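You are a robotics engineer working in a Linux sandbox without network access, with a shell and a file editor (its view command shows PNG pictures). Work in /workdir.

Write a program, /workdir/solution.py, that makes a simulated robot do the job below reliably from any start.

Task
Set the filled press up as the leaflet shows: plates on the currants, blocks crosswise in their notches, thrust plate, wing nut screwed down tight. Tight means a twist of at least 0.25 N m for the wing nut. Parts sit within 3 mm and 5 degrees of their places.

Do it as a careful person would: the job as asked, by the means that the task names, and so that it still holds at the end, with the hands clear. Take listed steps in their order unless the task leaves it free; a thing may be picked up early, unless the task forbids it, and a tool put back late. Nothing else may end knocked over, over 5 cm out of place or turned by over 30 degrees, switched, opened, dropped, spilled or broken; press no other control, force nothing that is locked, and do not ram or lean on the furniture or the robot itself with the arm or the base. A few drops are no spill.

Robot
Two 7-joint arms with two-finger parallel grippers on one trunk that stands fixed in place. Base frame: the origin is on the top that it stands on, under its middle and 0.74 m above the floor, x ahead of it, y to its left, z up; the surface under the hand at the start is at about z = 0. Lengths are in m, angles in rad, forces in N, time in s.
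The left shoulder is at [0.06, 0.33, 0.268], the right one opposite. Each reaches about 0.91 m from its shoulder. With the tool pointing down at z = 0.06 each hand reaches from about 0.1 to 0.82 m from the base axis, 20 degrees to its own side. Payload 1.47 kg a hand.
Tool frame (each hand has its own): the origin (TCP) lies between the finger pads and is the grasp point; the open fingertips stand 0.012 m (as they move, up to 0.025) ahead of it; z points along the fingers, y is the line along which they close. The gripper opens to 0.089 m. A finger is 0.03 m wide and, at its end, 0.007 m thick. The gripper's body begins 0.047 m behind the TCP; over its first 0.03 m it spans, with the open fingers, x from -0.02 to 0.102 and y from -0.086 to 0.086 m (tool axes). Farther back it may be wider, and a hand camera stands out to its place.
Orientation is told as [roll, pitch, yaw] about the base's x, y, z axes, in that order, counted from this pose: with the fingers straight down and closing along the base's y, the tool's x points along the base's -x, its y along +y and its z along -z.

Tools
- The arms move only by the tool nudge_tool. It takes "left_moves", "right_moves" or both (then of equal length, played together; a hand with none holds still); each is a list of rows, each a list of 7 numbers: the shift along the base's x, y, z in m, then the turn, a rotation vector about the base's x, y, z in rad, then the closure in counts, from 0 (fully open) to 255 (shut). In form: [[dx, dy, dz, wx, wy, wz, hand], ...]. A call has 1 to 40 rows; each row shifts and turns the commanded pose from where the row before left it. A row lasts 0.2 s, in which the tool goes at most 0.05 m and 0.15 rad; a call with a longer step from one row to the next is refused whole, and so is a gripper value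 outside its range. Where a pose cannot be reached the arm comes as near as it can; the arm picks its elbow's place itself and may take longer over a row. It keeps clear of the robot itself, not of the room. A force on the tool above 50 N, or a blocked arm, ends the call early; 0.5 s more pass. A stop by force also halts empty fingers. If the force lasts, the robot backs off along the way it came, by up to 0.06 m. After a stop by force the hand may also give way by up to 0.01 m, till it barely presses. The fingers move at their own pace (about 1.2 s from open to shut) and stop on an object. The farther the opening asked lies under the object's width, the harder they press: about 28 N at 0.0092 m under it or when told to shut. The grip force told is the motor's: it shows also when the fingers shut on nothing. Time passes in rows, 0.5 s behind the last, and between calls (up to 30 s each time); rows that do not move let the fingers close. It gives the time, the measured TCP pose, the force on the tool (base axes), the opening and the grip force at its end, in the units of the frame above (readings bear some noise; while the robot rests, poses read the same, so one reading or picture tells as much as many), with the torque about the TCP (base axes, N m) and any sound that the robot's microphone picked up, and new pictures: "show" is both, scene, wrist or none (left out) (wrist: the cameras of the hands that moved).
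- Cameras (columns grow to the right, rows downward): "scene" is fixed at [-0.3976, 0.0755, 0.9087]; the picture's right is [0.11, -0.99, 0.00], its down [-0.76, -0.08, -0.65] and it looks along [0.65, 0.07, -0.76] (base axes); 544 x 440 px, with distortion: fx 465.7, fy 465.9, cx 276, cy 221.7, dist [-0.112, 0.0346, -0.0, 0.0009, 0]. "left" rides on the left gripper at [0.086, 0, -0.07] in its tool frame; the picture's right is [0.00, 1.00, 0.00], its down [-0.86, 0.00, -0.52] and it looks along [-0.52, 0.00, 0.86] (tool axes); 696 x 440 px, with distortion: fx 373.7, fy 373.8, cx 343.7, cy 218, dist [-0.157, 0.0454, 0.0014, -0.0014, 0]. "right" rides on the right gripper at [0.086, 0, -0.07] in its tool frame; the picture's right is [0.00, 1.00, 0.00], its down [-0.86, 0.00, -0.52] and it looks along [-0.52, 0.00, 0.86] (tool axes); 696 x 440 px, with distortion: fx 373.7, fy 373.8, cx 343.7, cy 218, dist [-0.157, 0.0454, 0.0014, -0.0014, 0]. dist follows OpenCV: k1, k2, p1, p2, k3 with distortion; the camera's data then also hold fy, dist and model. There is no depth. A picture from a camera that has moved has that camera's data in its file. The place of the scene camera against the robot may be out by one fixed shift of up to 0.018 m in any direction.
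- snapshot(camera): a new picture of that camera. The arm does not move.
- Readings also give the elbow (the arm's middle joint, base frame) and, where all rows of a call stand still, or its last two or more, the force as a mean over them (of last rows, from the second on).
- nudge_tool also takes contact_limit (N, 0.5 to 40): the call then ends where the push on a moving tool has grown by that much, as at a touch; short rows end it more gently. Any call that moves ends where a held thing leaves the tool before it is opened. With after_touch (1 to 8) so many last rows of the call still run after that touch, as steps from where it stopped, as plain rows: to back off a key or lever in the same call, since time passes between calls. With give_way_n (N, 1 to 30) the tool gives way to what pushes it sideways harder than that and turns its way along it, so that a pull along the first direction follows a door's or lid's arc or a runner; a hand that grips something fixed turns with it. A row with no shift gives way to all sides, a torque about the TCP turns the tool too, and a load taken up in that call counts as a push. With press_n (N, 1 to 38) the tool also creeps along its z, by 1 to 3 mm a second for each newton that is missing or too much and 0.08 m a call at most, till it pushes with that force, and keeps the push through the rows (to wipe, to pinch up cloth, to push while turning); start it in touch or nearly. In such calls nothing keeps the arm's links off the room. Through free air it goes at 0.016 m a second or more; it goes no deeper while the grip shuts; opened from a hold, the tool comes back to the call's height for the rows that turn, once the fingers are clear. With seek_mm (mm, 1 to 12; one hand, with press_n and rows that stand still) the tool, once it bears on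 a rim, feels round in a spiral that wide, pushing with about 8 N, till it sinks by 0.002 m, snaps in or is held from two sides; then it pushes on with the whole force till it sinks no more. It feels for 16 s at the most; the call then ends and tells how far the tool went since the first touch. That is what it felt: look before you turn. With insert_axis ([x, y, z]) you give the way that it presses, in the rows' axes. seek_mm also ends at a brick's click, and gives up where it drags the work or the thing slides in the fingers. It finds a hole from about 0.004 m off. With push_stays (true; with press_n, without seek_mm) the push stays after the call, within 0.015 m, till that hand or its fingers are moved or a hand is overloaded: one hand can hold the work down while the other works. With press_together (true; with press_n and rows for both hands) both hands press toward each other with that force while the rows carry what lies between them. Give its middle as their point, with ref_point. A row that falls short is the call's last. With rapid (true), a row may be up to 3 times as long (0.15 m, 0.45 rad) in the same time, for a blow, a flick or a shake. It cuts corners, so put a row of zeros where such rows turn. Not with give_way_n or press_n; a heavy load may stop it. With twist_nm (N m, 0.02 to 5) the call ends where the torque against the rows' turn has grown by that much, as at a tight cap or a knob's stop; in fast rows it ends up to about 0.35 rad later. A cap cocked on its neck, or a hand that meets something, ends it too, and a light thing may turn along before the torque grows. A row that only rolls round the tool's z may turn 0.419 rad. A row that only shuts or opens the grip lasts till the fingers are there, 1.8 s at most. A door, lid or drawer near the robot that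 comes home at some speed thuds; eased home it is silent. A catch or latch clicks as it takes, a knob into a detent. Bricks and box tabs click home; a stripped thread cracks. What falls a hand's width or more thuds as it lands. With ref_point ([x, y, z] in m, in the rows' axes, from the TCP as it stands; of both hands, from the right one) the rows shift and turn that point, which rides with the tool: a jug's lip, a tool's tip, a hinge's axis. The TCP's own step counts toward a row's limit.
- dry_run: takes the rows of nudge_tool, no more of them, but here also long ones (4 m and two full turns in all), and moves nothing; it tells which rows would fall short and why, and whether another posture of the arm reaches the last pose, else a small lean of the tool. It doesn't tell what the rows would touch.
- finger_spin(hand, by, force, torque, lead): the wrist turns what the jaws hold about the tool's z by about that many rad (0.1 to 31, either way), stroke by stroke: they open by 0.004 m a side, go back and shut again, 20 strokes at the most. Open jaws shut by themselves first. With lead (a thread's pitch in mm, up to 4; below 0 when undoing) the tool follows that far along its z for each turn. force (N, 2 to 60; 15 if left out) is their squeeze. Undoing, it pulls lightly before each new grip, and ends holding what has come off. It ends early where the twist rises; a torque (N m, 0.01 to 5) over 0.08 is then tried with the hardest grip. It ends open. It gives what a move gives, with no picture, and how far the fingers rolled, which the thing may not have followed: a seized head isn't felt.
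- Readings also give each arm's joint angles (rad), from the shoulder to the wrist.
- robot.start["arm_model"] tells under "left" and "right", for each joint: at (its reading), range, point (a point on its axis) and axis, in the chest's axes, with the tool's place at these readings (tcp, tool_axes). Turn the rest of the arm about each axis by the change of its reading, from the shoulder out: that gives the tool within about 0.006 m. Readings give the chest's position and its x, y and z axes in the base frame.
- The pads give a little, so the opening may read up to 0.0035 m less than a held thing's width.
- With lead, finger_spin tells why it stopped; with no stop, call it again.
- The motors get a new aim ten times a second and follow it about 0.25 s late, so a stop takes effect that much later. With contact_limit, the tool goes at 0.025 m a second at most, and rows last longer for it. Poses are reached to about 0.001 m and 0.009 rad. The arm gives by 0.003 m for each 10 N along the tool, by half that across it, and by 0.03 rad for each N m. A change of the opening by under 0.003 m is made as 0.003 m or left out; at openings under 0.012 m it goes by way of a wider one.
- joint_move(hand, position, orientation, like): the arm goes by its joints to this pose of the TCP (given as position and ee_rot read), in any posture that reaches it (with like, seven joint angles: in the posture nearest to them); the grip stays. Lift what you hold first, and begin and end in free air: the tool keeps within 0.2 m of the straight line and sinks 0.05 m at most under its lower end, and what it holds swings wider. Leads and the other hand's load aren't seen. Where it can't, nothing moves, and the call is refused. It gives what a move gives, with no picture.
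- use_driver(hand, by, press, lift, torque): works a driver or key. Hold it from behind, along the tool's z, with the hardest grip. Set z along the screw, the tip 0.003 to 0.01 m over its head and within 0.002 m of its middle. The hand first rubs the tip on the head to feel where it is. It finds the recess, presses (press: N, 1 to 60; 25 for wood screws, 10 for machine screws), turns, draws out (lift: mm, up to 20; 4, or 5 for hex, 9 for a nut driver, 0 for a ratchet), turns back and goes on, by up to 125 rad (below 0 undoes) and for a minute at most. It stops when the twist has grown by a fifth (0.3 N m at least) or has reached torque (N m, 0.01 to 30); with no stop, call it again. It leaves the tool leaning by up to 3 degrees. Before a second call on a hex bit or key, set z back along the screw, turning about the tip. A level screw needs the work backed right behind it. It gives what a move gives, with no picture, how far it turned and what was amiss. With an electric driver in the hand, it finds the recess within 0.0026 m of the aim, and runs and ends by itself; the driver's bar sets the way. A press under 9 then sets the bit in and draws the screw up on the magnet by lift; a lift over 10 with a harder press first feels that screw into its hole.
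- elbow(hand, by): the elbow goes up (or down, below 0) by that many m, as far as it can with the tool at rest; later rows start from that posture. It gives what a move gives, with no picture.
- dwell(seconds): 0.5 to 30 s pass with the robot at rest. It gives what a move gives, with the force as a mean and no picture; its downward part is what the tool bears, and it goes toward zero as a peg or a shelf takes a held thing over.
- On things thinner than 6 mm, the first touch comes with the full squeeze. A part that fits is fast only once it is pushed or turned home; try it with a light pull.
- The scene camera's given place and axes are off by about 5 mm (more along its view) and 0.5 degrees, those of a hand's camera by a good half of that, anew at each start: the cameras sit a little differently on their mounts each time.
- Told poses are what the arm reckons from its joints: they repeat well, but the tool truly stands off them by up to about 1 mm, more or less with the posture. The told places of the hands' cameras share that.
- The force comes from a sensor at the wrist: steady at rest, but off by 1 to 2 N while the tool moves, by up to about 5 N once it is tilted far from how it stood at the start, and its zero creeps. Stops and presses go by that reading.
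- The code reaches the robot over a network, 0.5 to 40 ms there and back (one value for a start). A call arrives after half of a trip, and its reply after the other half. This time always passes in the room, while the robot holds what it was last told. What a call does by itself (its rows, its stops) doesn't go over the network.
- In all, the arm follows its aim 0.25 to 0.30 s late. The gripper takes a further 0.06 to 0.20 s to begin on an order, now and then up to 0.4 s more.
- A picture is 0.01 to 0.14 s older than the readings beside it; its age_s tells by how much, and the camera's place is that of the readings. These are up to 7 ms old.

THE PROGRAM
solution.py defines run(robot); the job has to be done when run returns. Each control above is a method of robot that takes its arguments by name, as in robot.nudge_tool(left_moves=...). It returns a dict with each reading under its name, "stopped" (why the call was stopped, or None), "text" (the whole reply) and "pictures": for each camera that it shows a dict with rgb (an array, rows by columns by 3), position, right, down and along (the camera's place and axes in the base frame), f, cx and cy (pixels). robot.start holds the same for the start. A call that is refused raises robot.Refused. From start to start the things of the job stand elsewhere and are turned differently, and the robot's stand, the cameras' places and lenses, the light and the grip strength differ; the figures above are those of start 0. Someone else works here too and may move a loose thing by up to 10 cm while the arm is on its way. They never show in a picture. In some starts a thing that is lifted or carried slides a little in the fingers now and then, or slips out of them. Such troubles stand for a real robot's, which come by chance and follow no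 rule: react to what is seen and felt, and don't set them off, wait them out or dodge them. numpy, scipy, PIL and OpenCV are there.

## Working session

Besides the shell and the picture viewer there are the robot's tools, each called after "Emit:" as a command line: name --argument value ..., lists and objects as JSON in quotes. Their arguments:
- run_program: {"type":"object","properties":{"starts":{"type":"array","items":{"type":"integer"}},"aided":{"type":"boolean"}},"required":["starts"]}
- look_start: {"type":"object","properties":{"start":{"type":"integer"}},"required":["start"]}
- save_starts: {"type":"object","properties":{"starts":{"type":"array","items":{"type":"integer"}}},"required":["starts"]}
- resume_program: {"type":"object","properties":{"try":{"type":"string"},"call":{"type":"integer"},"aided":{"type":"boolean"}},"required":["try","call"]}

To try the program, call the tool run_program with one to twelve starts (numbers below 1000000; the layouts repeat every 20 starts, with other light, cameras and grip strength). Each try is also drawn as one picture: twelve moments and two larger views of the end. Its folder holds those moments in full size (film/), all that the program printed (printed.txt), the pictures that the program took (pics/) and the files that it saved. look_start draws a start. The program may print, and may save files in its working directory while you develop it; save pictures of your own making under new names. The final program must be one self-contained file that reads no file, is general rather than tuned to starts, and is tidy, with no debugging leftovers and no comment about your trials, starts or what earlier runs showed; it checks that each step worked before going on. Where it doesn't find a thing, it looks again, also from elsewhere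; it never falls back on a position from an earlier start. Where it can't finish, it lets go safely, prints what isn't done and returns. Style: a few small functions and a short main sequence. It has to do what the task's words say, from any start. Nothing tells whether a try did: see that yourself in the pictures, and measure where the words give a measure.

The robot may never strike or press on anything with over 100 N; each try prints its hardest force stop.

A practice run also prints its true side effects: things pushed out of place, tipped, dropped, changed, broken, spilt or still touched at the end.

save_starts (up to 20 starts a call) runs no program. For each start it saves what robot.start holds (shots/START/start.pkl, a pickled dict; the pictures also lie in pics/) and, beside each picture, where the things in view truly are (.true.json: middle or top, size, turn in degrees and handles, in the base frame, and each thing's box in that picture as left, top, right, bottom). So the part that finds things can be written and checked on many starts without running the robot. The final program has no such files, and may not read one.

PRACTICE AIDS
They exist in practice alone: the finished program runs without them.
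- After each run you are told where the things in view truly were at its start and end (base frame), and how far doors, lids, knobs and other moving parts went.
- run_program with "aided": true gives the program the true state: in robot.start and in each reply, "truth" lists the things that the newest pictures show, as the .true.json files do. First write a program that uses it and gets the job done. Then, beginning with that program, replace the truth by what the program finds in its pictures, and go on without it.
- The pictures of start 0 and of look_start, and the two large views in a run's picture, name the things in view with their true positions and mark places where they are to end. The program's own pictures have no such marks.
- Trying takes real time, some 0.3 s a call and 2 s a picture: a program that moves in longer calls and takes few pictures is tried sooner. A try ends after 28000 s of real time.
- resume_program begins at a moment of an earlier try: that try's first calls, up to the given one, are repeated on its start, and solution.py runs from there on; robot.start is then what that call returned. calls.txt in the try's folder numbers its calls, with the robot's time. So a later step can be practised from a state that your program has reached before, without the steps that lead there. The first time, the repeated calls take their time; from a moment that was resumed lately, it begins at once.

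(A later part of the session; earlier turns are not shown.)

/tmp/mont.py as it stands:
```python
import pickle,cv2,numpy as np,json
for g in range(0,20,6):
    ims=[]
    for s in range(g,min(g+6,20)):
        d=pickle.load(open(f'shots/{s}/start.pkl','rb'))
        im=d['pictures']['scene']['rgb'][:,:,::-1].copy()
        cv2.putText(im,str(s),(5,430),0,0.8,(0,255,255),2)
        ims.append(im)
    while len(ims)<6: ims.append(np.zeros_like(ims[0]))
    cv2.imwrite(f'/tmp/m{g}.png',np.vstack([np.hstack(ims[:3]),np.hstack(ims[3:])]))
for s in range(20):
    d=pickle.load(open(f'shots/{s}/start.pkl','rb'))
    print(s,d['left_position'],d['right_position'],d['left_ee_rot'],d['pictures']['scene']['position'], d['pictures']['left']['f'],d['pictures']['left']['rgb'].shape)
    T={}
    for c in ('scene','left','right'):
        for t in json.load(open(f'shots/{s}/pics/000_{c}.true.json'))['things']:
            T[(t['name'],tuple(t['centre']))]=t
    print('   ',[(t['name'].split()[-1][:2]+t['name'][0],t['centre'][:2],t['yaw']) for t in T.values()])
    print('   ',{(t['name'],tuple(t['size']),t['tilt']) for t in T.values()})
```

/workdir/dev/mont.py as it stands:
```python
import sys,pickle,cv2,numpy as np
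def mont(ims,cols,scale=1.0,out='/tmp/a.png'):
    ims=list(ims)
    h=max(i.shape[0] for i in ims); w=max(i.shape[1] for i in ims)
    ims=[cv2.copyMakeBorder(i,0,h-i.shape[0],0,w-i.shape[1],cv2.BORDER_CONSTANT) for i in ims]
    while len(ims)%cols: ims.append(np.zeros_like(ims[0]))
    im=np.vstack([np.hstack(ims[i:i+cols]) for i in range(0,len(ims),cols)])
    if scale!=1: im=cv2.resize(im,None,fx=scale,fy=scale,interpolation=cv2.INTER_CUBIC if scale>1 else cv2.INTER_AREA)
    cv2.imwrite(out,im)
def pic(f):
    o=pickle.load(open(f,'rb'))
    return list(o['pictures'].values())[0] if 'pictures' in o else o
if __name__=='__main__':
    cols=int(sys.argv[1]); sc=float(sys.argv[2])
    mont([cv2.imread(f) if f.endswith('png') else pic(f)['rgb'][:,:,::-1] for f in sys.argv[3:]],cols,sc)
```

View /tmp/a.png

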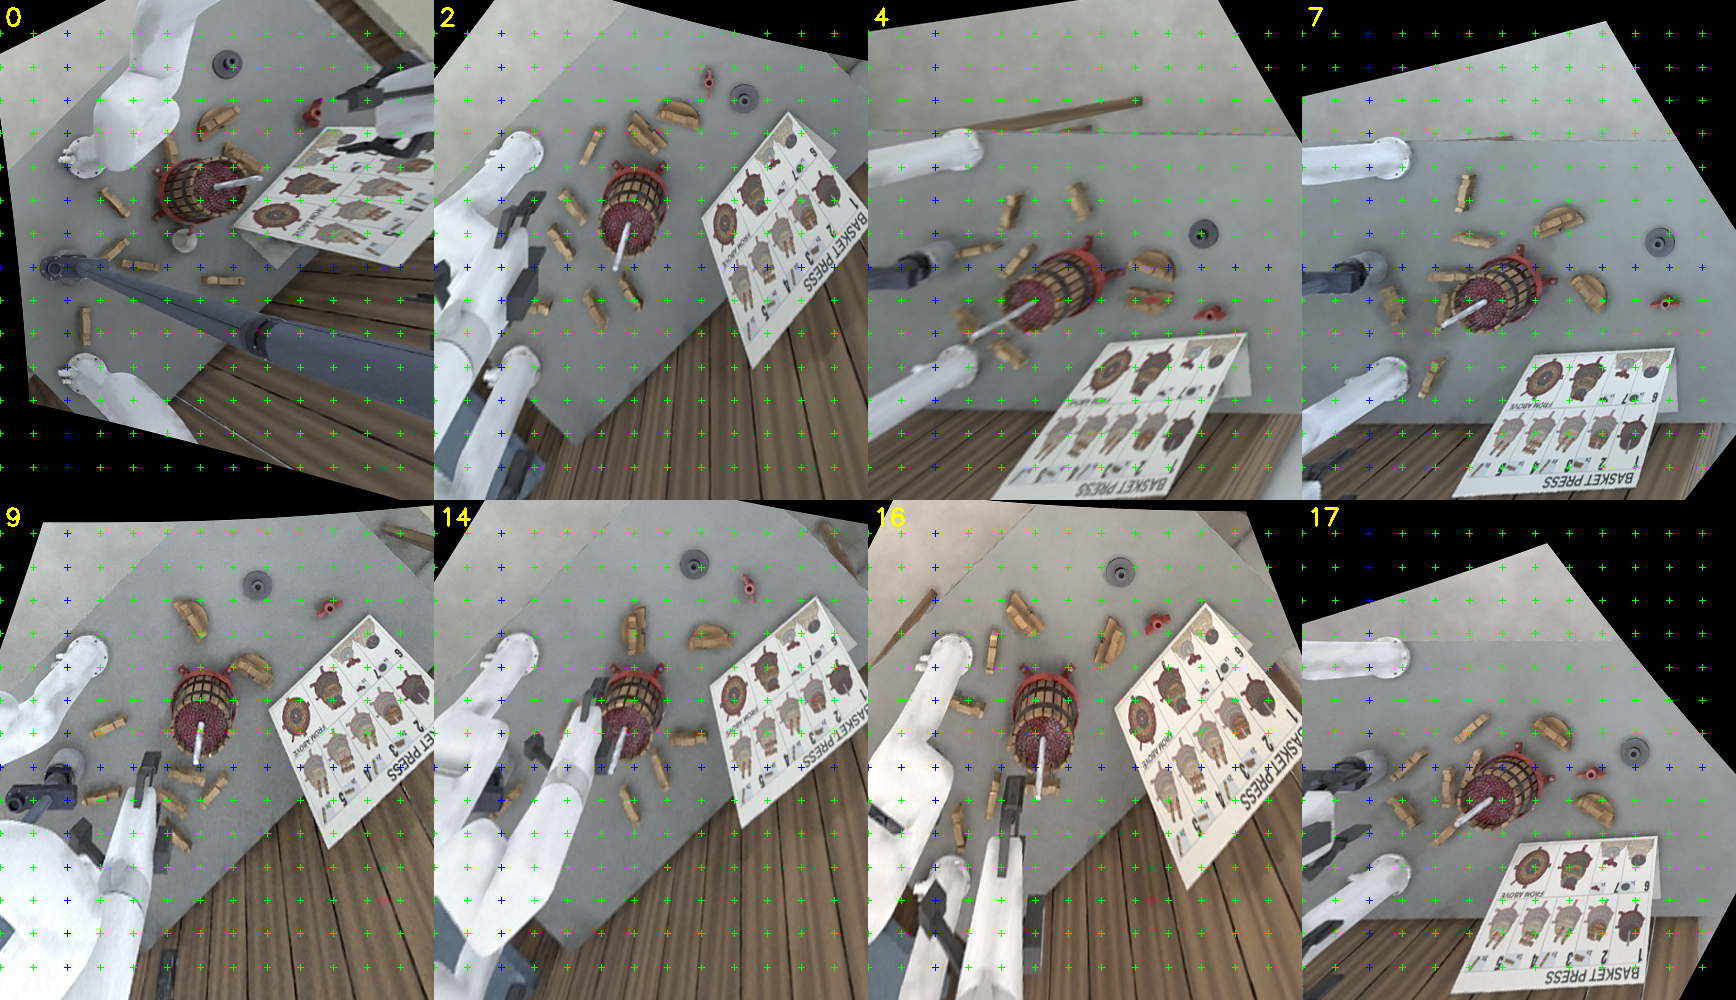

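```bash
mkdir -p /workdir/src && cd /workdir && cat > src/a_geometry.py <<'E'
"""Sets up a filled basket press: two plates, three crosswise layers of blocks, thrust plate, wing nut.

Poses are 4 x 4 matrices in the base frame. A part's frame lies in the middle of its underside (a plate's
under its batten), x along its length. The press's frame has x along the split between the plates.
"""
import itertools

import cv2
import numpy as np
from scipy.spatial import ConvexHull
from scipy.spatial.transform import Rotation


class Trouble(Exception):
    """A step did not work."""


# ---------------------------------------------------------------- geometry

def pose(x=0.0, y=0.0, z=0.0, yaw=0.0, pitch=0.0, roll=0.0):
    matrix = np.eye(4)
    matrix[:3, :3] = Rotation.from_euler('xyz', [roll, pitch, yaw]).as_matrix()
    matrix[:3, 3] = x, y, z
    return matrix


def numbers(matrix):
    """The inverse of pose(): x, y, z, yaw, pitch, roll."""
    return np.r_[matrix[:3, 3], Rotation.from_matrix(matrix[:3, :3]).as_euler('xyz')[::-1]]


def carry(matrix, points):
    return np.asarray(points) @ matrix[:3, :3].T + matrix[:3, 3]


def step_between(a, b):
    """The shift and the rotation vector, in base axes, that lead from pose a to pose b."""
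    return np.r_[b[:3, 3] - a[:3, 3], Rotation.from_matrix(b[:3, :3] @ a[:3, :3].T).as_rotvec()]


inv, norm = np.linalg.inv, np.linalg.norm
HALF_TURN = pose(yaw=np.pi)
DOWN = np.diag([-1.0, 1.0, -1.0, 1.0])      # the tool with its fingers straight down, at yaw 0


def rectangle(x0, x1, y0, y1, z):
    return np.array([[x0, y0, z], [x1, y0, z], [x1, y1, z], [x0, y1, z]])


def arc(radius, z, start=0.0, end=2 * np.pi, count=33):
    angles = np.linspace(start, end, count)
    return np.c_[radius * np.cos(angles), radius * np.sin(angles), np.full(count, z)]


def solid(*corners):
    """A convex body, as the rows (nx, ny, nz, d) of its faces."""
    return np.unique(ConvexHull(np.vstack(corners)).equations.round(6), axis=0)


def box(x0, x1, y0, y1, z0, z1):
    return solid(rectangle(x0, x1, y0, y1, z0), rectangle(x0, x1, y0, y1, z1))


def cylinder(radius, z0, z1):
    return solid(arc(radius, z0, count=21), arc(radius, z1, count=21))


def placed(matrix, solids):
    back = inv(matrix)
    return [faces @ back for faces in solids]


def distance(points, solids):
    """How far each point lies outside the solids, at least."""
    return np.min([(points @ faces[:, :3].T + faces[:, 3]).max(-1) for faces in solids], axis=0)


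def hidden(eye, points, solids):
    """Which points lie behind one of the solids, seen from the eye."""
    result = np.zeros(len(points), bool)
    for faces in solids:
        height, rate = faces[:, :3] @ eye + faces[:, 3], (points - eye) @ faces[:, :3].T
        crossing = -height / np.where(abs(rate) < 1e-9, 1e-9, rate)
        enter, leave = np.where(rate <= -1e-9, crossing, 0).max(1), np.where(rate <= -1e-9, 1, crossing).min(1)
        result |= (enter < leave) & (enter < 0.995)
    return result


def edges(path, spacing=0.002, closed=False):
    """Points along a path, each with a second one just ahead. The brighter side is on the path's left."""
    path = np.vstack([path, path[:1]]) if closed else np.asarray(path, float)
    pairs = []
    for a, b in zip(path[:-1], path[1:]):
        count = max(1, int(norm(b - a) / spacing))
        points = a + np.outer((np.arange(count) + 0.5) / count, b - a)
        pairs.append(np.stack([points, points + (b - a) / norm(b - a) * 1e-4], axis=1))
    return np.vstack(pairs)
E
cat > src/c_vision.py <<'E'


# ---------------------------------------------------------------- seeing

class View:
    """One picture, with its colour channels and its camera's place."""

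    def __init__(self, picture, mount=np.eye(4), blind=()):
        self.picture, self.blind = picture, list(blind)
        self.told = np.eye(4)
        axes = np.c_[picture['right'], picture['down'], picture['along']]
        self.told[:3, :3], self.told[:3, 3] = Rotation.from_matrix(axes).as_matrix(), picture['position']
        self.camera = self.told @ mount

    def channel(self, name):
        r, g, b = cv2.split(cv2.GaussianBlur(self.picture['rgb'].astype(np.float32), (0, 0), 0.8) + 4)
        total = r + g + b
        grey = (abs(r - b) < 0.06 * total) & (abs(r - g) < 0.05 * total) & (total > 170)
        level = np.median(total[grey]) if grey.any() else 380.0
        if name == 'wood':
            return np.clip(((r - b) / total - 0.07) / 0.05, 0, 1) * (g - b > 0.25 * (r - b))
        if name == 'red':
            return np.clip(((r - g) / total - 0.14) / 0.06, 0, 1)
        if name == 'dark':
            return np.clip(np.log(level / total), 0, 0.7) / 0.7 * (r - b < 0.06 * total)
        if name == 'paper':
            return np.clip(np.log(total / level), -0.1, 0.3) / 0.3
        return {'wood edge': 0.3 * r + 0.7 * g - 0.7 * b, 'red edge': r - 0.8 * g, 'dark edge': -g}[name] * 3 / level

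    def project(self, points, camera=None):
        """Pixels of points in the base frame; far outside the picture for what it cannot show."""
        local = carry(inv(self.camera if camera is None else camera), points)
        depth = np.maximum(local[..., 2], 1e-3)
        x, y = np.clip(local[..., 0] / depth, -3, 3), np.clip(local[..., 1] / depth, -3, 3)
        picture, r2 = self.picture, x * x + y * y
        k1, k2, p1, p2 = picture['dist'][:4]
        gain = 1 + k1 * r2 + k2 * r2 * r2
        u = x * gain + 2 * p1 * x * y + p2 * (r2 + 2 * x * x)
        v = y * gain + 2 * p2 * x * y + p1 * (r2 + 2 * y * y)
        pixels = np.stack([picture['f'] * u + picture['cx'], picture['fy'] * v + picture['cy']], axis=-1)
        return np.where((local[..., 2:] > 0.02) & (r2[..., None] < 2.2), pixels, -1e3)

    def shows(self, points, solids=()):
        pixels = self.project(points)
        inside = ((pixels > 4) & (pixels < np.array(self.picture['rgb'].shape[1::-1]) - 5)).all(-1)
        inside[inside] = ~hidden(self.camera[:3, 3], points[inside], self.blind + list(solids))
        return inside


def lookup(image, pixels):
    return cv2.remap(image.astype(np.float32), pixels.astype(np.float32), None, cv2.INTER_CUBIC,
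                     borderMode=cv2.BORDER_REPLICATE)


def nearest_edges(image, pairs, reach):
    """For projected edge points: the outward normal, the way along it to the best edge, and its strength."""
    ahead = pairs[:, 1] - pairs[:, 0]
    normal = np.c_[-ahead[:, 1], ahead[:, 0]] / (norm(ahead, axis=1, keepdims=True) + 1e-12)
    ways = np.arange(-reach - 1, reach + 1.01, 0.5)
    profile = lookup(image, pairs[:, :1] + ways[:, None] * normal[:, None])
    fall, ways = profile[:, :-2] - profile[:, 2:], ways[1:-1]
    before, peak, after = fall[:, :-2], fall[:, 1:-1], fall[:, 2:]
    peak = np.where((peak >= before) & (peak > after), np.maximum(peak, 0), 0)
    best = np.arange(len(peak)), (np.sqrt(peak) * (1.3 - (ways[1:-1] / reach) ** 2)).argmax(1)
    bend = np.maximum(2 * peak[best] - before[best] - after[best], 1e-6)
    way = ways[1:-1][best[1]] + np.clip(0.25 * (after[best] - before[best]) / bend, -0.25, 0.25)
    return normal, way, peak[best]


def align(projected, images, spread, reaches):
    """The parameters at which projected(parameters) lies on the images' edges, and the share that does.

    spread tells how far from zero each parameter is likely to be; reaches are the search widths in pixels.
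    """
    values, spread = np.zeros(len(spread)), np.asarray(spread, float)
    for reach in reaches:
        pairs = projected(values)
        found = [nearest_edges(image, part, reach) for image, part in zip(images, pairs)]
        normal, way, strength = (np.concatenate(column) for column in zip(*found))
        here = np.vstack(pairs)[:, 0]
        slopes = np.transpose([((np.vstack(projected(values + nudge))[:, 0] - here) * normal).sum(1) / 1e-5
                               for nudge in 1e-5 * np.eye(len(values))]) * spread
        change = np.zeros(len(values))
        for softness in np.array([0.6, 0.4, 0.25, 0.25]) * reach:
            weight = np.clip(strength / 0.03, 0, 1) ** 2 / (1 + ((way - slopes @ change) / softness) ** 2) ** 2
            change = np.linalg.solve((slopes.T * weight) @ slopes + np.eye(len(values)),
                                     (slopes.T * weight) @ way - values / spread)
        values = values + change * spread
    return values, np.mean((abs(way - slopes @ change) < 0.9) & (strength > 0.012))
E
cat > /tmp/dims.py <<'E'
exec(open('src/a_geometry.py').read()); exec(open('src/c_vision.py').read())
from mont import *
np.set_printoptions(precision=2,suppress=True,linewidth=200)
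Q='runs/004_start11/'; R='runs/005_start11/'
def fitdims(views,T0,model,d0,chan,solids,mount,freemount=False,ds=0.002,name=''):
    n=len(d0); d0=np.array(d0)
    for V in views: V.camera=V.told@pose(*mount)
    vis=[V.shows(carry(T0,model(d0)[:,0]),placed(T0,solids)) for V in views]
    def pr(x):
        E=carry(T0@pose(*x[:4]),model(d0+x[4:4+n])); m=x[4+n:10+n]
        out=[]
        for i,(V,k) in enumerate(zip(views,vis)):
            e=x[11+n+3*i:14+n+3*i]
            p=V.project(E[k],pose(*e)@V.told@pose(*mount)@pose(*m)); c=np.array([343.7,218]); out.append(c+(p-c)*(1+x[10+n]))
        return out
    sp=[0.003,0.003,1e-7 if not freemount else 1e-7,0.03]+[ds]*n+([0.003]*3+[0.005]*3+[0.003] if freemount else [1e-7]*7)+[0.0002]*3*len(views)
    x,s=align(pr,[V.channel(chan) for V in views],sp,[6,4,3,2,2,2])
    print(name,'pose',x[:4]*1000,'dims',(d0+x[4:4+n])*1000,'mount',(np.array(list(mount)+[0])+x[4+n:11+n])*1000,'share %.2f'%s,'shifts',x[11+n:].std()*1000)
    ims=[]
    for V,p in zip(views,pr(x)):
        lo=np.maximum(p[:,0].min(0)-10,0).astype(int); hi=(p[:,0].max(0)+10).astype(int)
        im=V.picture['rgb'][lo[1]:hi[1],lo[0]:hi[0],::-1]; k=440/max(im.shape); im=cv2.resize(im,None,fx=k,fy=k,interpolation=cv2.INTER_CUBIC)
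        for q in p[:,0]: cv2.circle(im,tuple(((q-lo+0.5)*k-0.5).round().astype(int)),1,(0,255,0),-1)
        ims.append(im)
    return x,ims
def grow(E0,f,d0):
    return f
def line(a,b,n):
    a=np.array(a,float);b=np.array(b,float); p=a+np.outer((np.arange(n)+.5)/n,b-a); return np.stack([p,p+(b-a)/norm(b-a)*1e-4],1)
def poly(P,ns): return np.vstack([line(P[i],P[(i+1)%len(P)],n) for i,n in enumerate(ns) if n])
def ring(r,z,n=40,a0=0,a1=2*np.pi):
    P=arc(r,z,a0,a1,n); t=np.c_[-P[:,1],P[:,0],0*P[:,0]]/r*np.sign(a1-a0); return np.stack([P,P+t*1e-4],1)
def press(d):
    return np.vstack([carry(pose(yaw=k*np.pi/10),poly(rectangle(d[0],d[1],-d[2],d[2],0.132),[2,6,2,6])) for k in range(20)])
V=[View(pic(Q+f'press{i}.pkl')) for i in range(7)]
x,im1=fitdims(V,pose(0.3455,0.1486,0,np.radians(-135)),press,[0.072,0.08,0.0097],'wood edge',[cylinder(0.01,0,0.232)],np.array([0.3,0.2,3.5,-2,0.6,0.4])/1000,True,name='press')
M=np.array([0.3,0.2,3.5,-2,0.6,0.4])/1000+x[7:13]
def bar(d,top):
    L,w,a,b,dep=d[:5]
    return np.vstack([poly(rectangle(-L,-b,-w,w,top),[5,8,5,8]),poly(rectangle(-a,a,-w,w,top),[16,8,16,8]),poly(rectangle(b,L,-w,w,top),[5,8,5,8]),poly(rectangle(0.024,0.04,-w,w,top-dep),[7,0,7,0]),poly(rectangle(-0.04,-0.024,-w,w,top-dep),[7,0,7,0])])
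def barsol(top): return [box(-.0548,.0548,-.0098,.0098,0,top-0.0055),box(-.02,.02,-.0098,.0098,0,top-0.0003),box(-.0548,-.044,-.0098,.0098,0,top-0.0003),box(.044,.0548,-.0098,.0098,0,top-0.0003)]
V=[View(pic(Q+f'block{i}.pkl')) for i in range(5)]
x,im2=fitdims(V,pose(0.17,0.157,0,np.radians(57)),lambda d:bar(d,d[5]),[0.055,0.01,0.02,0.044,0.005,0.024],'wood edge',barsol(0.024),M,name='block')
def plate(d):
    r,yc,ys,nw,ny,h=d[6:12]; e=np.sqrt(r*r-(ys-yc)**2)
    return np.vstack([bar(d,d[5]),ring(r,h,60,0.06,np.pi-0.06)+[0,yc,0],poly([[-e,ys,h],[-nw,ys,h],[-nw,ny,h],[nw,ny,h],[nw,ys,h],[e,ys,h]],[20,3,6,3,20,0])])
V=[View(pic(Q+f'plate{i}.pkl')) for i in range(6)]+[View(pic(R+'sideplate0.pkl'))]
x,im3=fitdims(V,pose(0.328,0.341,0,np.radians(-99))@pose(0,-0.003),plate,[0.055,0.01,0.02,0.044,0.005,0.032,0.069,-0.032,-0.030,0.0097,-0.022,0.01],'wood edge',barsol(0.032),M,name='plate')
V=[View(pic(Q+f'thrust{i}.pkl')) for i in range(3)]+[View(pic(R+'sidethrust.pkl'))]
x,im4=fitdims(V,pose(0.554,0.479),lambda d:np.vstack([ring(d[0],d[1],80),ring(d[2],d[3],30)]),[0.044,0.004,0.009,0.018],'dark edge',[cylinder(0.0175,0,0.0175)],M,name='thrust')
V=[View(pic(Q+f'nut{i}.pkl')) for i in range(4)]+[View(pic(R+'sidenut.pkl'))]
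x,im5=fitdims(V,pose(0.679,0.385,0,np.radians(-116)),lambda d:np.vstack([ring(d[0],d[1],30,2*np.pi,0),ring(d[2],d[3],14,0.5,2.64),ring(d[2],d[3],14,3.64,5.78)]+[carry(t,poly(rectangle(0.029,d[4],-d[5],d[5],d[6]),[5,3,5,0])) for t in (np.eye(4),HALF_TURN)]),[0.0083,0.026,0.016,0.024,0.042,0.004,0.036],'red edge',[],M,name='nut')
mont(im1[1:3]+im2[:2]+im3[1:3]+im4[2:4]+im5[:1]+im5[2:],4)
E
PYTHONPATH=$PYTHONPATH:dev python3 /tmp/dims.py
```

```text
0 [0.3585, 0.2925, 0.377] [0.3853, -0.0684, 0.4411] [0.0, 0.0, 0.0] [-0.3976  0.0755  0.9087] 373.7 (440, 696, 3)
    [('plp', [0.45, 0.445], 33.0), ('plp', [0.526, 0.314], 146.0), ('blp', [0.31, 0.354], -78.0), ('blp', [0.47, -0.043], 178.0), ('blp', [0.053, -0.18], 91.0), ('blp', [0.134, 0.041], 41.0), ('blp', [0.141, 0.192], 133.0), ('blp', [0.214, 0.003], 173.0), ('plt', [0.493, 0.618], 99.0), ('nuw', [0.741, 0.46], 83.0), ('dij', [0.346, 0.078], -135.0)]
    {('pressing plate', (0.138, 0.067, 0.032), 0), ('wing nut', (0.087, 0.032, 0.036), 0), ('juice dish', (0.072, 0.068, 0.025), 0), ('press block', (0.11, 0.02, 0.024), 0), ('thrust plate', (0.088, 0.088, 0.018), 0)}
1 [0.4256, 0.4955, 0.4425] [0.3907, -0.0115, 0.4248] [0.0, 0.0, -0.002] [-0.2381 -0.1252  0.8461] 373.7 (440, 696, 3)
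    [('plp', [0.476, 0.49], 127.0), ('plp', [0.551, 0.327], -164.0), ('blp', [0.47, -0.12], -5.0), ('blp', [0.214, 0.116], -60.0), ('blp', [0.33, 0.051], 120.0), ('blp', [0.28, 0.273], 99.0), ('blp', [0.322, -0.1], -152.0), ('blp', [0.139, -0.115], 114.0), ('plt', [0.622, 0.567], -6.0), ('nuw', [0.762, 0.486], -72.0), ('dij', [0.417, 0.078], -135.0)]
    {('pressing plate', (0.138, 0.067, 0.032), 0), ('wing nut', (0.087, 0.032, 0.036), 0), ('juice dish', (0.072, 0.068, 0.025), 0), ('press block', (0.11, 0.02, 0.024), 0), ('thrust plate', (0.088, 0.088, 0.018), 0)}
2 [0.3276, 0.465, 0.3966] [0.3182, 0.0367, 0.4133] [0.002, 0.0, 0.0] [0.6212 0.935  0.8791] 373.7 (440, 696, 3)
    [('plp', [0.431, 0.384], 135.0), ('plp', [0.542, 0.452], -14.0), ('blp', [0.22, 0.17], 129.0), ('blp', [0.275, 0.353], 64.0), ('blp', [0.185, 0.062], -55.0), ('blp', [0.096, -0.129], -5.0), ('blp', [0.394, -0.088], -57.0), ('blp', [0.289, -0.14], 119.0), ('plt', [0.737, 0.495], -19.0), ('nuw', [0.629, 0.553], -93.0), ('dij', [0.417, 0.078], -135.0)]
    {('pressing plate', (0.138, 0.067, 0.032), 0), ('wing nut', (0.087, 0.032, 0.036), 0), ('juice dish', (0.072, 0.068, 0.025), 0), ('press block', (0.11, 0.02, 0.024), 0), ('thrust plate', (0.088, 0.088, 0.018), 0)}
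3 [0.2977, 0.2545, 0.4355] [0.3189, -0.0304, 0.3804] [0.0, -0.002, 0.0] [0.6637 1.4384 1.5278] 373.7 (440, 696, 3)
    [('plp', [0.389, 0.378], -142.0), ('plp', [0.56, 0.338], -135.0), ('blp', [0.27, 0.272], -118.0), ('blp', [0.567, 0.231], 37.0), ('blp', [0.489, -0.086], 74.0), ('blp', [0.321, 0.01], -128.0), ('blp', [0.172, 0.121], 20.0), ('blp', [0.355, -0.139], -129.0), ('plt', [0.666, 0.488], -94.0), ('nuw', [0.479, 0.479], 74.0), ('dij', [0.417, 0.078], -135.0)]
    {('pressing plate', (0.138, 0.067, 0.032), 0), ('wing nut', (0.087, 0.032, 0.036), 0), ('juice dish', (0.072, 0.068, 0.025), 0), ('press block', (0.11, 0.02, 0.024), 0), ('thrust plate', (0.088, 0.088, 0.018), 0)}
4 [0.3721, 0.1216, 0.4445] [0.3507, -0.1755, 0.3979] [0.0, 0.0, -0.002] [1.7404 0.7101 1.0645] 373.7 (440, 696, 3)
    [('plp', [0.658, -0.007], -19.0), ('plp', [0.643, -0.126], 174.0), ('blp', [0.226, 0.146], -105.0), ('blp', [0.431, 0.18], 110.0), ('blp', [0.251, -0.003], -130.0), ('blp', [0.222, -0.281], -37.0), ('blp', [0.13, 0.031], -168.0), ('blp', [0.098, -0.197], 124.0), ('plt', [0.801, 0.079], -169.0), ('nuw', [0.841, -0.153], -3.0), ('dij', [0.35, -0.14], 180.0)]
    {('pressing plate', (0.138, 0.067, 0.032), 0), ('wing nut', (0.087, 0.032, 0.036), 0), ('juice dish', (0.072, 0.068, 0.025), 0), ('press block', (0.11, 0.02, 0.024), 0), ('thrust plate', (0.088, 0.088, 0.018), 0)}
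5 [0.3785, 0.4692, 0.3741] [0.3913, 0.0056, 0.3894] [0.0, 0.0, 0.0] [0.6367 1.4136 0.99  ] 373.7 (440, 696, 3)
    [('plp', [0.386, 0.389], -25.0), ('plp', [0.664, 0.33], -128.0), ('blp', [0.359, -0.137], 68.0), ('blp', [0.31, 0.037], 176.0), ('blp', [0.537, 0.077], -120.0), ('blp', [0.215, 0.315], 69.0), ('blp', [0.114, -0.175], 58.0), ('blp', [0.134, 0.14], 31.0), ('plt', [0.44, 0.519], -140.0), ('nuw', [0.649, 0.584], -147.0), ('dij', [0.417, 0.078], -135.0)]
    {('pressing plate', (0.138, 0.067, 0.032), 0), ('wing nut', (0.087, 0.032, 0.036), 0), ('juice dish', (0.072, 0.068, 0.025), 0), ('press block', (0.11, 0.02, 0.024), 0), ('thrust plate', (0.088, 0.088, 0.018), 0)}
6 [0.3523, 0.3004, 0.4203] [0.4629, 0.0038, 0.3567] [0.0, 0.0, 0.0] [0.8275 1.3279 0.9041] 373.7 (440, 696, 3)
    [('plp', [0.389, 0.39], -146.0), ('plp', [0.751, 0.486], 32.0), ('blp', [0.279, -0.178], -46.0), ('blp', [0.234, 0.176], 93.0), ('blp', [0.4, -0.075], -74.0), ('blp', [0.259, 0.062], 19.0), ('blp', [0.352, -0.162], -32.0), ('blp', [0.109, -0.096], -146.0), ('plt', [0.636, 0.586], -164.0), ('nuw', [0.561, 0.306], -150.0), ('dij', [0.417, 0.078], -135.0)]
    {('pressing plate', (0.138, 0.067, 0.032), 0), ('wing nut', (0.087, 0.032, 0.036), 0), ('juice dish', (0.072, 0.068, 0.025), 0), ('press block', (0.11, 0.02, 0.024), 0), ('thrust plate', (0.088, 0.088, 0.018), 0)}
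7 [0.3838, 0.0797, 0.4513] [0.3683, -0.2804, 0.3552] [0.0, 0.0, 0.0] [1.3238 0.4667 1.0971] 373.7 (440, 696, 3)
    [('plp', [0.569, 0.146], 21.0), ('plp', [0.666, -0.063], -45.0), ('blp', [0.295, 0.227], -102.0), ('blp', [0.234, -0.122], 79.0), ('blp', [0.25, -0.02], -179.0), ('blp', [0.196, -0.32], -113.0), ('blp', [0.321, 0.086], 169.0), ('blp', [0.081, -0.106], -70.0), ('plt', [0.868, 0.075], -142.0), ('nuw', [0.894, -0.099], -178.0), ('dij', [0.35, -0.14], 180.0), ('lel', [0.709, -0.347], -177.0)]
    {('pressing plate', (0.138, 0.067, 0.032), 0), ('wing nut', (0.087, 0.032, 0.036), 0), ('juice dish', (0.072, 0.068, 0.025), 0), ('leaflet', (0.42, 0.193, 0.265), 0), ('press block', (0.11, 0.02, 0.024), 0), ('thrust plate', (0.088, 0.088, 0.018), 0)}
8 [0.4405, 0.4798, 0.3563] [0.3183, 0.0389, 0.3683] [0.0, -0.002, 0.0] [0.4369 1.1481 0.7607] 373.7 (440, 696, 3)
    [('plp', [0.496, 0.495], -102.0), ('plp', [0.635, 0.366], 173.0), ('blp', [0.224, 0.295], -92.0), ('blp', [0.196, 0.131], -99.0), ('blp', [0.082, 0.059], 112.0), ('blp', [0.355, -0.01], -3.0), ('blp', [0.363, -0.176], -139.0), ('blp', [0.205, -0.061], -156.0), ('plt', [0.688, 0.596], 51.0), ('nuw', [0.755, 0.494], 44.0), ('dij', [0.417, 0.078], -135.0)]
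    {('pressing plate', (0.138, 0.067, 0.032), 0), ('wing nut', (0.087, 0.032, 0.036), 0), ('juice dish', (0.072, 0.068, 0.025), 0), ('press block', (0.11, 0.02, 0.024), 0), ('thrust plate', (0.088, 0.088, 0.018), 0)}
9 [0.3534, 0.2989, 0.3664] [0.3843, -0.0764, 0.3645] [0.0, 0.0, 0.0] [0.5038 0.8721 0.9357] 373.7 (440, 696, 3)
    [('plp', [0.386, 0.45], -57.0), ('plp', [0.567, 0.299], -30.0), ('blp', [0.442, -0.064], -130.0), ('blp', [0.362, -0.02], -15.0), ('blp', [0.33, -0.2], -46.0), ('blp', [0.128, 0.126], -156.0), ('blp', [0.108, -0.084], 13.0), ('blp', [0.312, -0.099], -36.0), ('plt', [0.574, 0.543], -175.0), ('nuw', [0.785, 0.483], 27.0), ('dij', [0.417, 0.078], -135.0)]
    {('pressing plate', (0.138, 0.067, 0.032), 0), ('wing nut', (0.087, 0.032, 0.036), 0), ('juice dish', (0.072, 0.068, 0.025), 0), ('press block', (0.11, 0.02, 0.024), 0), ('thrust plate', (0.088, 0.088, 0.018), 0)}
10 [0.3548, 0.3951, 0.4382] [0.3197, 0.0254, 0.4464] [0.0, 0.0, 0.0] [0.8148 1.3045 0.9815] 373.7 (440, 696, 3)
    [('plp', [0.52, 0.465], 135.0), ('plp', [0.654, 0.315], -160.0), ('blp', [0.224, 0.226], 11.0), ('blp', [0.159, 0.105], -55.0), ('blp', [0.276, 0.06], -114.0), ('blp', [0.318, -0.077], 33.0), ('blp', [0.172, -0.036], -28.0), ('blp', [0.07, -0.117], 83.0), ('plt', [0.356, 0.392], -59.0), ('nuw', [0.755, 0.578], 39.0)]
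    {('pressing plate', (0.138, 0.067, 0.032), 0), ('wing nut', (0.087, 0.032, 0.036), 0), ('thrust plate', (0.088, 0.088, 0.018), 0), ('press block', (0.11, 0.02, 0.024), 0)}
11 [0.3662, 0.283, 0.3591] [0.4619, -0.0379, 0.3514] [0.002, -0.002, -0.002] [0.6844 1.19   0.8848] 373.7 (440, 696, 3)
    [('plp', [0.328, 0.341], -99.0), ('plp', [0.565, 0.29], -114.0), ('blp', [0.197, 0.073], 38.0), ('blp', [0.182, -0.016], -140.0), ('blp', [0.296, -0.087], -87.0), ('blp', [0.317, -0.216], -41.0), ('blp', [0.17, 0.157], -123.0), ('blp', [0.108, -0.144], -40.0), ('plt', [0.554, 0.479], -138.0), ('nuw', [0.679, 0.385], -116.0), ('dij', [0.346, 0.007], -135.0), ('lel', [0.714, 0.142], -146.0)]
    {('pressing plate', (0.138, 0.067, 0.032), 0), ('wing nut', (0.087, 0.032, 0.036), 0), ('juice dish', (0.072, 0.068, 0.025), 0), ('leaflet', (0.42, 0.193, 0.265), 0), ('press block', (0.11, 0.02, 0.024), 0), ('thrust plate', (0.088, 0.088, 0.018), 0)}
12 [0.3194, 0.2265, 0.4513] [0.4619, -0.0306, 0.3867] [0.0, 0.0, 0.0] [0.7501 0.916  0.7784] 373.7 (440, 696, 3)
    [('plp', [0.294, 0.38], 55.0), ('plp', [0.585, 0.295], 38.0), ('blp', [0.223, 0.11], -114.0), ('blp', [0.161, -0.161], -117.0), ('blp', [0.146, -0.002], 106.0), ('blp', [0.205, 0.207], 20.0), ('blp', [0.367, -0.158], -144.0), ('blp', [0.453, -0.025], -120.0), ('plt', [0.59, 0.499], -174.0), ('nuw', [0.736, 0.411], -92.0), ('dij', [0.382, 0.042], -135.0)]
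    {('pressing plate', (0.138, 0.067, 0.032), 0), ('wing nut', (0.087, 0.032, 0.036), 0), ('juice dish', (0.072, 0.068, 0.025), 0), ('press block', (0.11, 0.02, 0.024), 0), ('thrust plate', (0.088, 0.088, 0.018), 0)}
13 [0.3445, 0.3102, 0.3669] [0.4624, -0.0232, 0.3781] [0.002, 0.002, 0.0] [0.7549 0.7941 0.8972] 373.7 (440, 696, 3)
    [('plp', [0.466, 0.467], -168.0), ('plp', [0.558, 0.353], -122.0), ('blp', [0.335, 0.387], -160.0), ('blp', [0.22, 0.079], 59.0), ('blp', [0.211, -0.072], 60.0), ('blp', [0.216, 0.244], -175.0), ('blp', [0.376, -0.202], -60.0), ('blp', [0.334, -0.008], -129.0), ('plt', [0.669, 0.472], -48.0), ('nuw', [0.755, 0.403], -167.0), ('dij', [0.417, 0.078], -135.0)]
    {('pressing plate', (0.138, 0.067, 0.032), 0), ('wing nut', (0.087, 0.032, 0.036), 0), ('juice dish', (0.072, 0.068, 0.025), 0), ('press block', (0.11, 0.02, 0.024), 0), ('thrust plate', (0.088, 0.088, 0.018), 0)}
14 [0.439, 0.4926, 0.3652] [0.3201, -0.0078, 0.4511] [0.002, 0.0, 0.0] [0.7331 1.1955 1.1447] 373.7 (440, 696, 3)
    [('plp', [0.405, 0.406], 90.0), ('plp', [0.632, 0.387], 6.0), ('blp', [0.575, 0.087], 5.0), ('blp', [0.402, -0.112], -66.0), ('blp', [0.229, -0.002], 30.0), ('blp', [0.225, 0.131], -113.0), ('blp', [0.491, -0.006], -70.0), ('blp', [0.034, -0.102], 46.0), ('plt', [0.585, 0.601], -28.0), ('nuw', [0.751, 0.542], 113.0)]
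    {('pressing plate', (0.138, 0.067, 0.032), 0), ('wing nut', (0.087, 0.032, 0.036), 0), ('thrust plate', (0.088, 0.088, 0.018), 0), ('press block', (0.11, 0.02, 0.024), 0)}
15 [0.3166, 0.23, 0.3714] [0.3879, -0.0534, 0.3503] [-0.002, 0.0, 0.0] [0.6739 1.2422 1.0326] 373.7 (440, 696, 3)
    [('plp', [0.544, 0.433], -123.0), ('plp', [0.588, 0.283], -117.0), ('blp', [0.259, 0.3], 108.0), ('blp', [0.253, 0.103], -124.0), ('blp', [0.445, -0.055], 39.0), ('blp', [0.119, -0.045], -137.0), ('blp', [0.28, -0.052], 65.0), ('blp', [0.237, -0.149], -55.0), ('plt', [0.715, 0.536], -69.0), ('nuw', [0.794, 0.455], -119.0), ('dij', [0.417, 0.078], -135.0)]
    {('pressing plate', (0.138, 0.067, 0.032), 0), ('wing nut', (0.087, 0.032, 0.036), 0), ('juice dish', (0.072, 0.068, 0.025), 0), ('press block', (0.11, 0.02, 0.024), 0), ('thrust plate', (0.088, 0.088, 0.018), 0)}
16 [0.3289, 0.4151, 0.3985] [0.3178, 0.0364, 0.3923] [0.0, 0.0, 0.0] [0.4163 1.0856 0.8441] 373.7 (440, 696, 3)
    [('plp', [0.268, 0.448], 130.0), ('plp', [0.541, 0.371], -110.0), ('blp', [0.249, 0.123], 80.0), ('blp', [0.331, -0.048], -3.0), ('blp', [0.184, 0.349], -97.0), ('blp', [0.107, 0.19], -18.0), ('blp', [0.189, -0.075], 77.0), ('blp', [0.089, -0.167], 100.0), ('plt', [0.566, 0.577], -154.0), ('nuw', [0.674, 0.436], -148.0), ('dij', [0.346, 0.078], -135.0)]
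    {('pressing plate', (0.138, 0.067, 0.032), 0), ('wing nut', (0.087, 0.032, 0.036), 0), ('juice dish', (0.072, 0.068, 0.025), 0), ('press block', (0.11, 0.02, 0.024), 0), ('thrust plate', (0.088, 0.088, 0.018), 0)}
17 [0.3828, 0.0818, 0.3699] [0.3506, -0.1742, 0.387] [0.0, 0.0, -0.002] [0.9938 0.366  0.8888] 373.7 (440, 696, 3)
    [('plp', [0.564, 0.108], -38.0), ('plp', [0.691, -0.124], -34.0), ('blp', [0.318, 0.117], 41.0), ('blp', [0.247, -0.06], 89.0), ('blp', [0.32, -0.002], -114.0), ('blp', [0.25, -0.189], -135.0), ('blp', [0.128, 0.006], -137.0), ('blp', [0.114, -0.131], 129.0), ('plt', [0.804, 0.037], 14.0), ('nuw', [0.678, -0.021], -1.0), ('dij', [0.35, -0.14], 180.0)]
    {('pressing plate', (0.138, 0.067, 0.032), 0), ('wing nut', (0.087, 0.032, 0.036), 0), ('juice dish', (0.072, 0.068, 0.025), 0), ('press block', (0.11, 0.02, 0.024), 0), ('thrust plate', (0.088, 0.088, 0.018), 0)}
18 [0.3764, 0.1068, 0.3824] [0.319, -0.227, 0.4401] [-0.002, -0.002, 0.0] [1.2667 0.2075 0.8289] 373.7 (440, 696, 3)
    [('plp', [0.665, 0.031], 114.0), ('plp', [0.63, -0.132], 167.0), ('blp', [0.324, 0.051], -37.0), ('blp', [0.452, 0.116], 151.0), ('blp', [0.217, -0.066], 169.0), ('blp', [0.179, 0.033], 8.0), ('blp', [0.225, -0.207], -61.0), ('blp', [0.147, -0.181], -82.0), ('plt', [0.781, 0.203], -73.0), ('nuw', [0.78, -0.129], -72.0), ('dij', [0.35, -0.14], 180.0)]
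    {('pressing plate', (0.138, 0.067, 0.032), 0), ('wing nut', (0.087, 0.032, 0.036), 0), ('juice dish', (0.072, 0.068, 0.025), 0), ('press block', (0.11, 0.02, 0.024), 0), ('thrust plate', (0.088, 0.088, 0.018), 0)}
19 [0.368, 0.5006, 0.4032] [0.3191, 0.0274, 0.4098] [0.002, -0.001, -0.002] [0.8511 1.5937 1.3758] 373.7 (440, 696, 3)
    [('plp', [0.512, 0.493], 164.0), ('plp', [0.528, 0.302], -148.0), ('blp', [0.39, 0.404], -144.0), ('blp', [0.099, 0.084], 135.0), ('blp', [0.214, 0.299], 124.0), ('blp', [0.168, 0.258], -41.0), ('blp', [0.318, -0.013], 60.0), ('blp', [0.248, 0.118], 156.0), ('plt', [0.663, 0.557], 150.0), ('nuw', [0.717, 0.422], 144.0), ('dij', [0.382, 0.113], -135.0)]
    {('pressing plate', (0.138, 0.067, 0.032), 0), ('wing nut', (0.087, 0.032, 0.036), 0), ('juice dish', (0.072, 0.068, 0.025), 0), ('press block', (0.11, 0.02, 0.024), 0), ('thrust plate', (0.088, 0.088, 0.018), 0)}Traceback (most recent call last):
  File "/tmp/dims.py", line 35, in <module>
    V=[View(pic(Q+f'press{i}.pkl')) for i in range(7)]
            ^^^
NameError: name 'pic' is not defined
```

View /tmp/a.png

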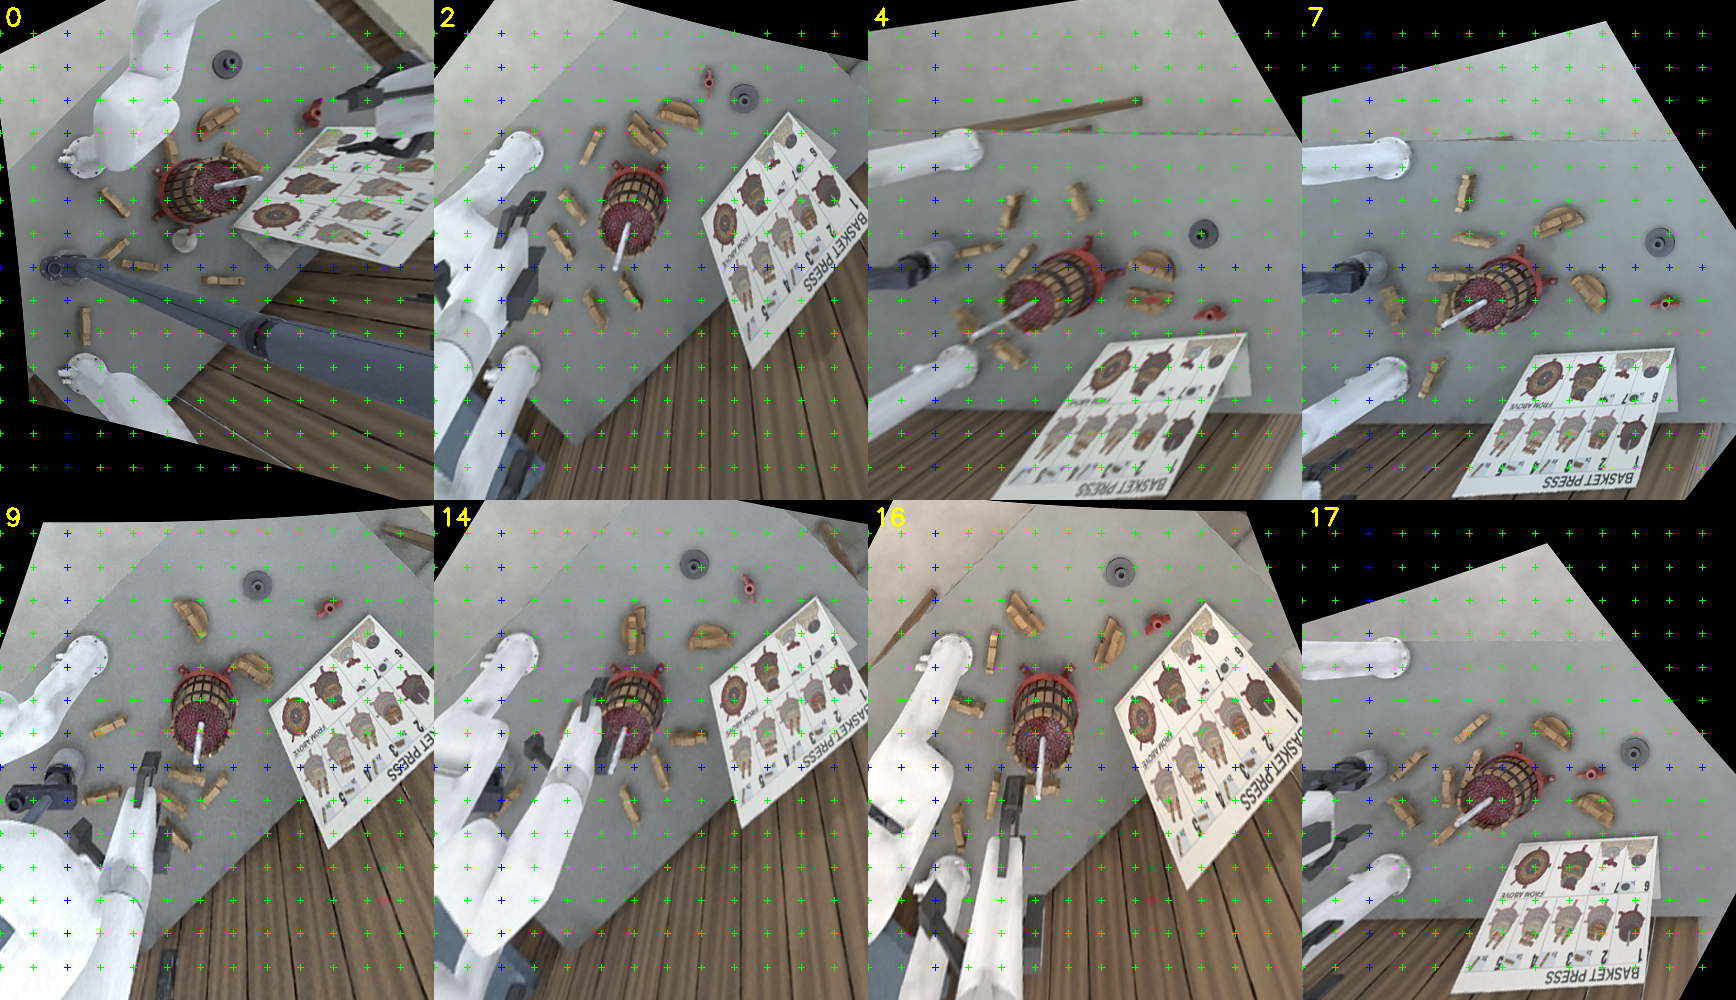

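```bash
cd /workdir && rm /tmp/mont.py && mv /tmp/dims.py dev/dims.py && python3 dev/dims.py 2>&1 | tail -20
```

```text
press pose [-0.65  0.28  0.   -2.02] dims [71.53 79.36  9.42] mount [ 0.85 -1.07  5.37 -2.04 -0.89 -3.59  0.54] share 0.92 shifts 0.1613902061431413
block pose [ 0.27  0.34 -0.   -4.65] dims [55.37 10.05 20.   44.55  4.99 21.89] mount [ 0.85 -1.07  5.37 -2.04 -0.89 -3.59  0.  ] share 0.96 shifts 0.09229575157637934
plate pose [-0.47  0.19 -0.   -2.57] dims [ 55.31  10.02  20.08  44.32   4.97  30.31  69.1  -32.07 -31.05   9.7  -22.58  10.09] mount [ 0.85 -1.07  5.37 -2.04 -0.89 -3.59  0.  ] share 0.90 shifts 0.1492124748747262
thrust pose [-0.03  0.1  -0.    0.  ] dims [44.38  4.08  8.9  17.05] mount [ 0.85 -1.07  5.37 -2.04 -0.89 -3.59 -0.  ] share 0.84 shifts 0.09223608842206697
nut pose [ 0.24  0.32 -0.   -2.47] dims [ 8.24 25.59 16.14 23.46 41.45  3.88 35.02] mount [ 0.85 -1.07  5.37 -2.04 -0.89 -3.59  0.  ] share 0.92 shifts 0.11606755499011977
```

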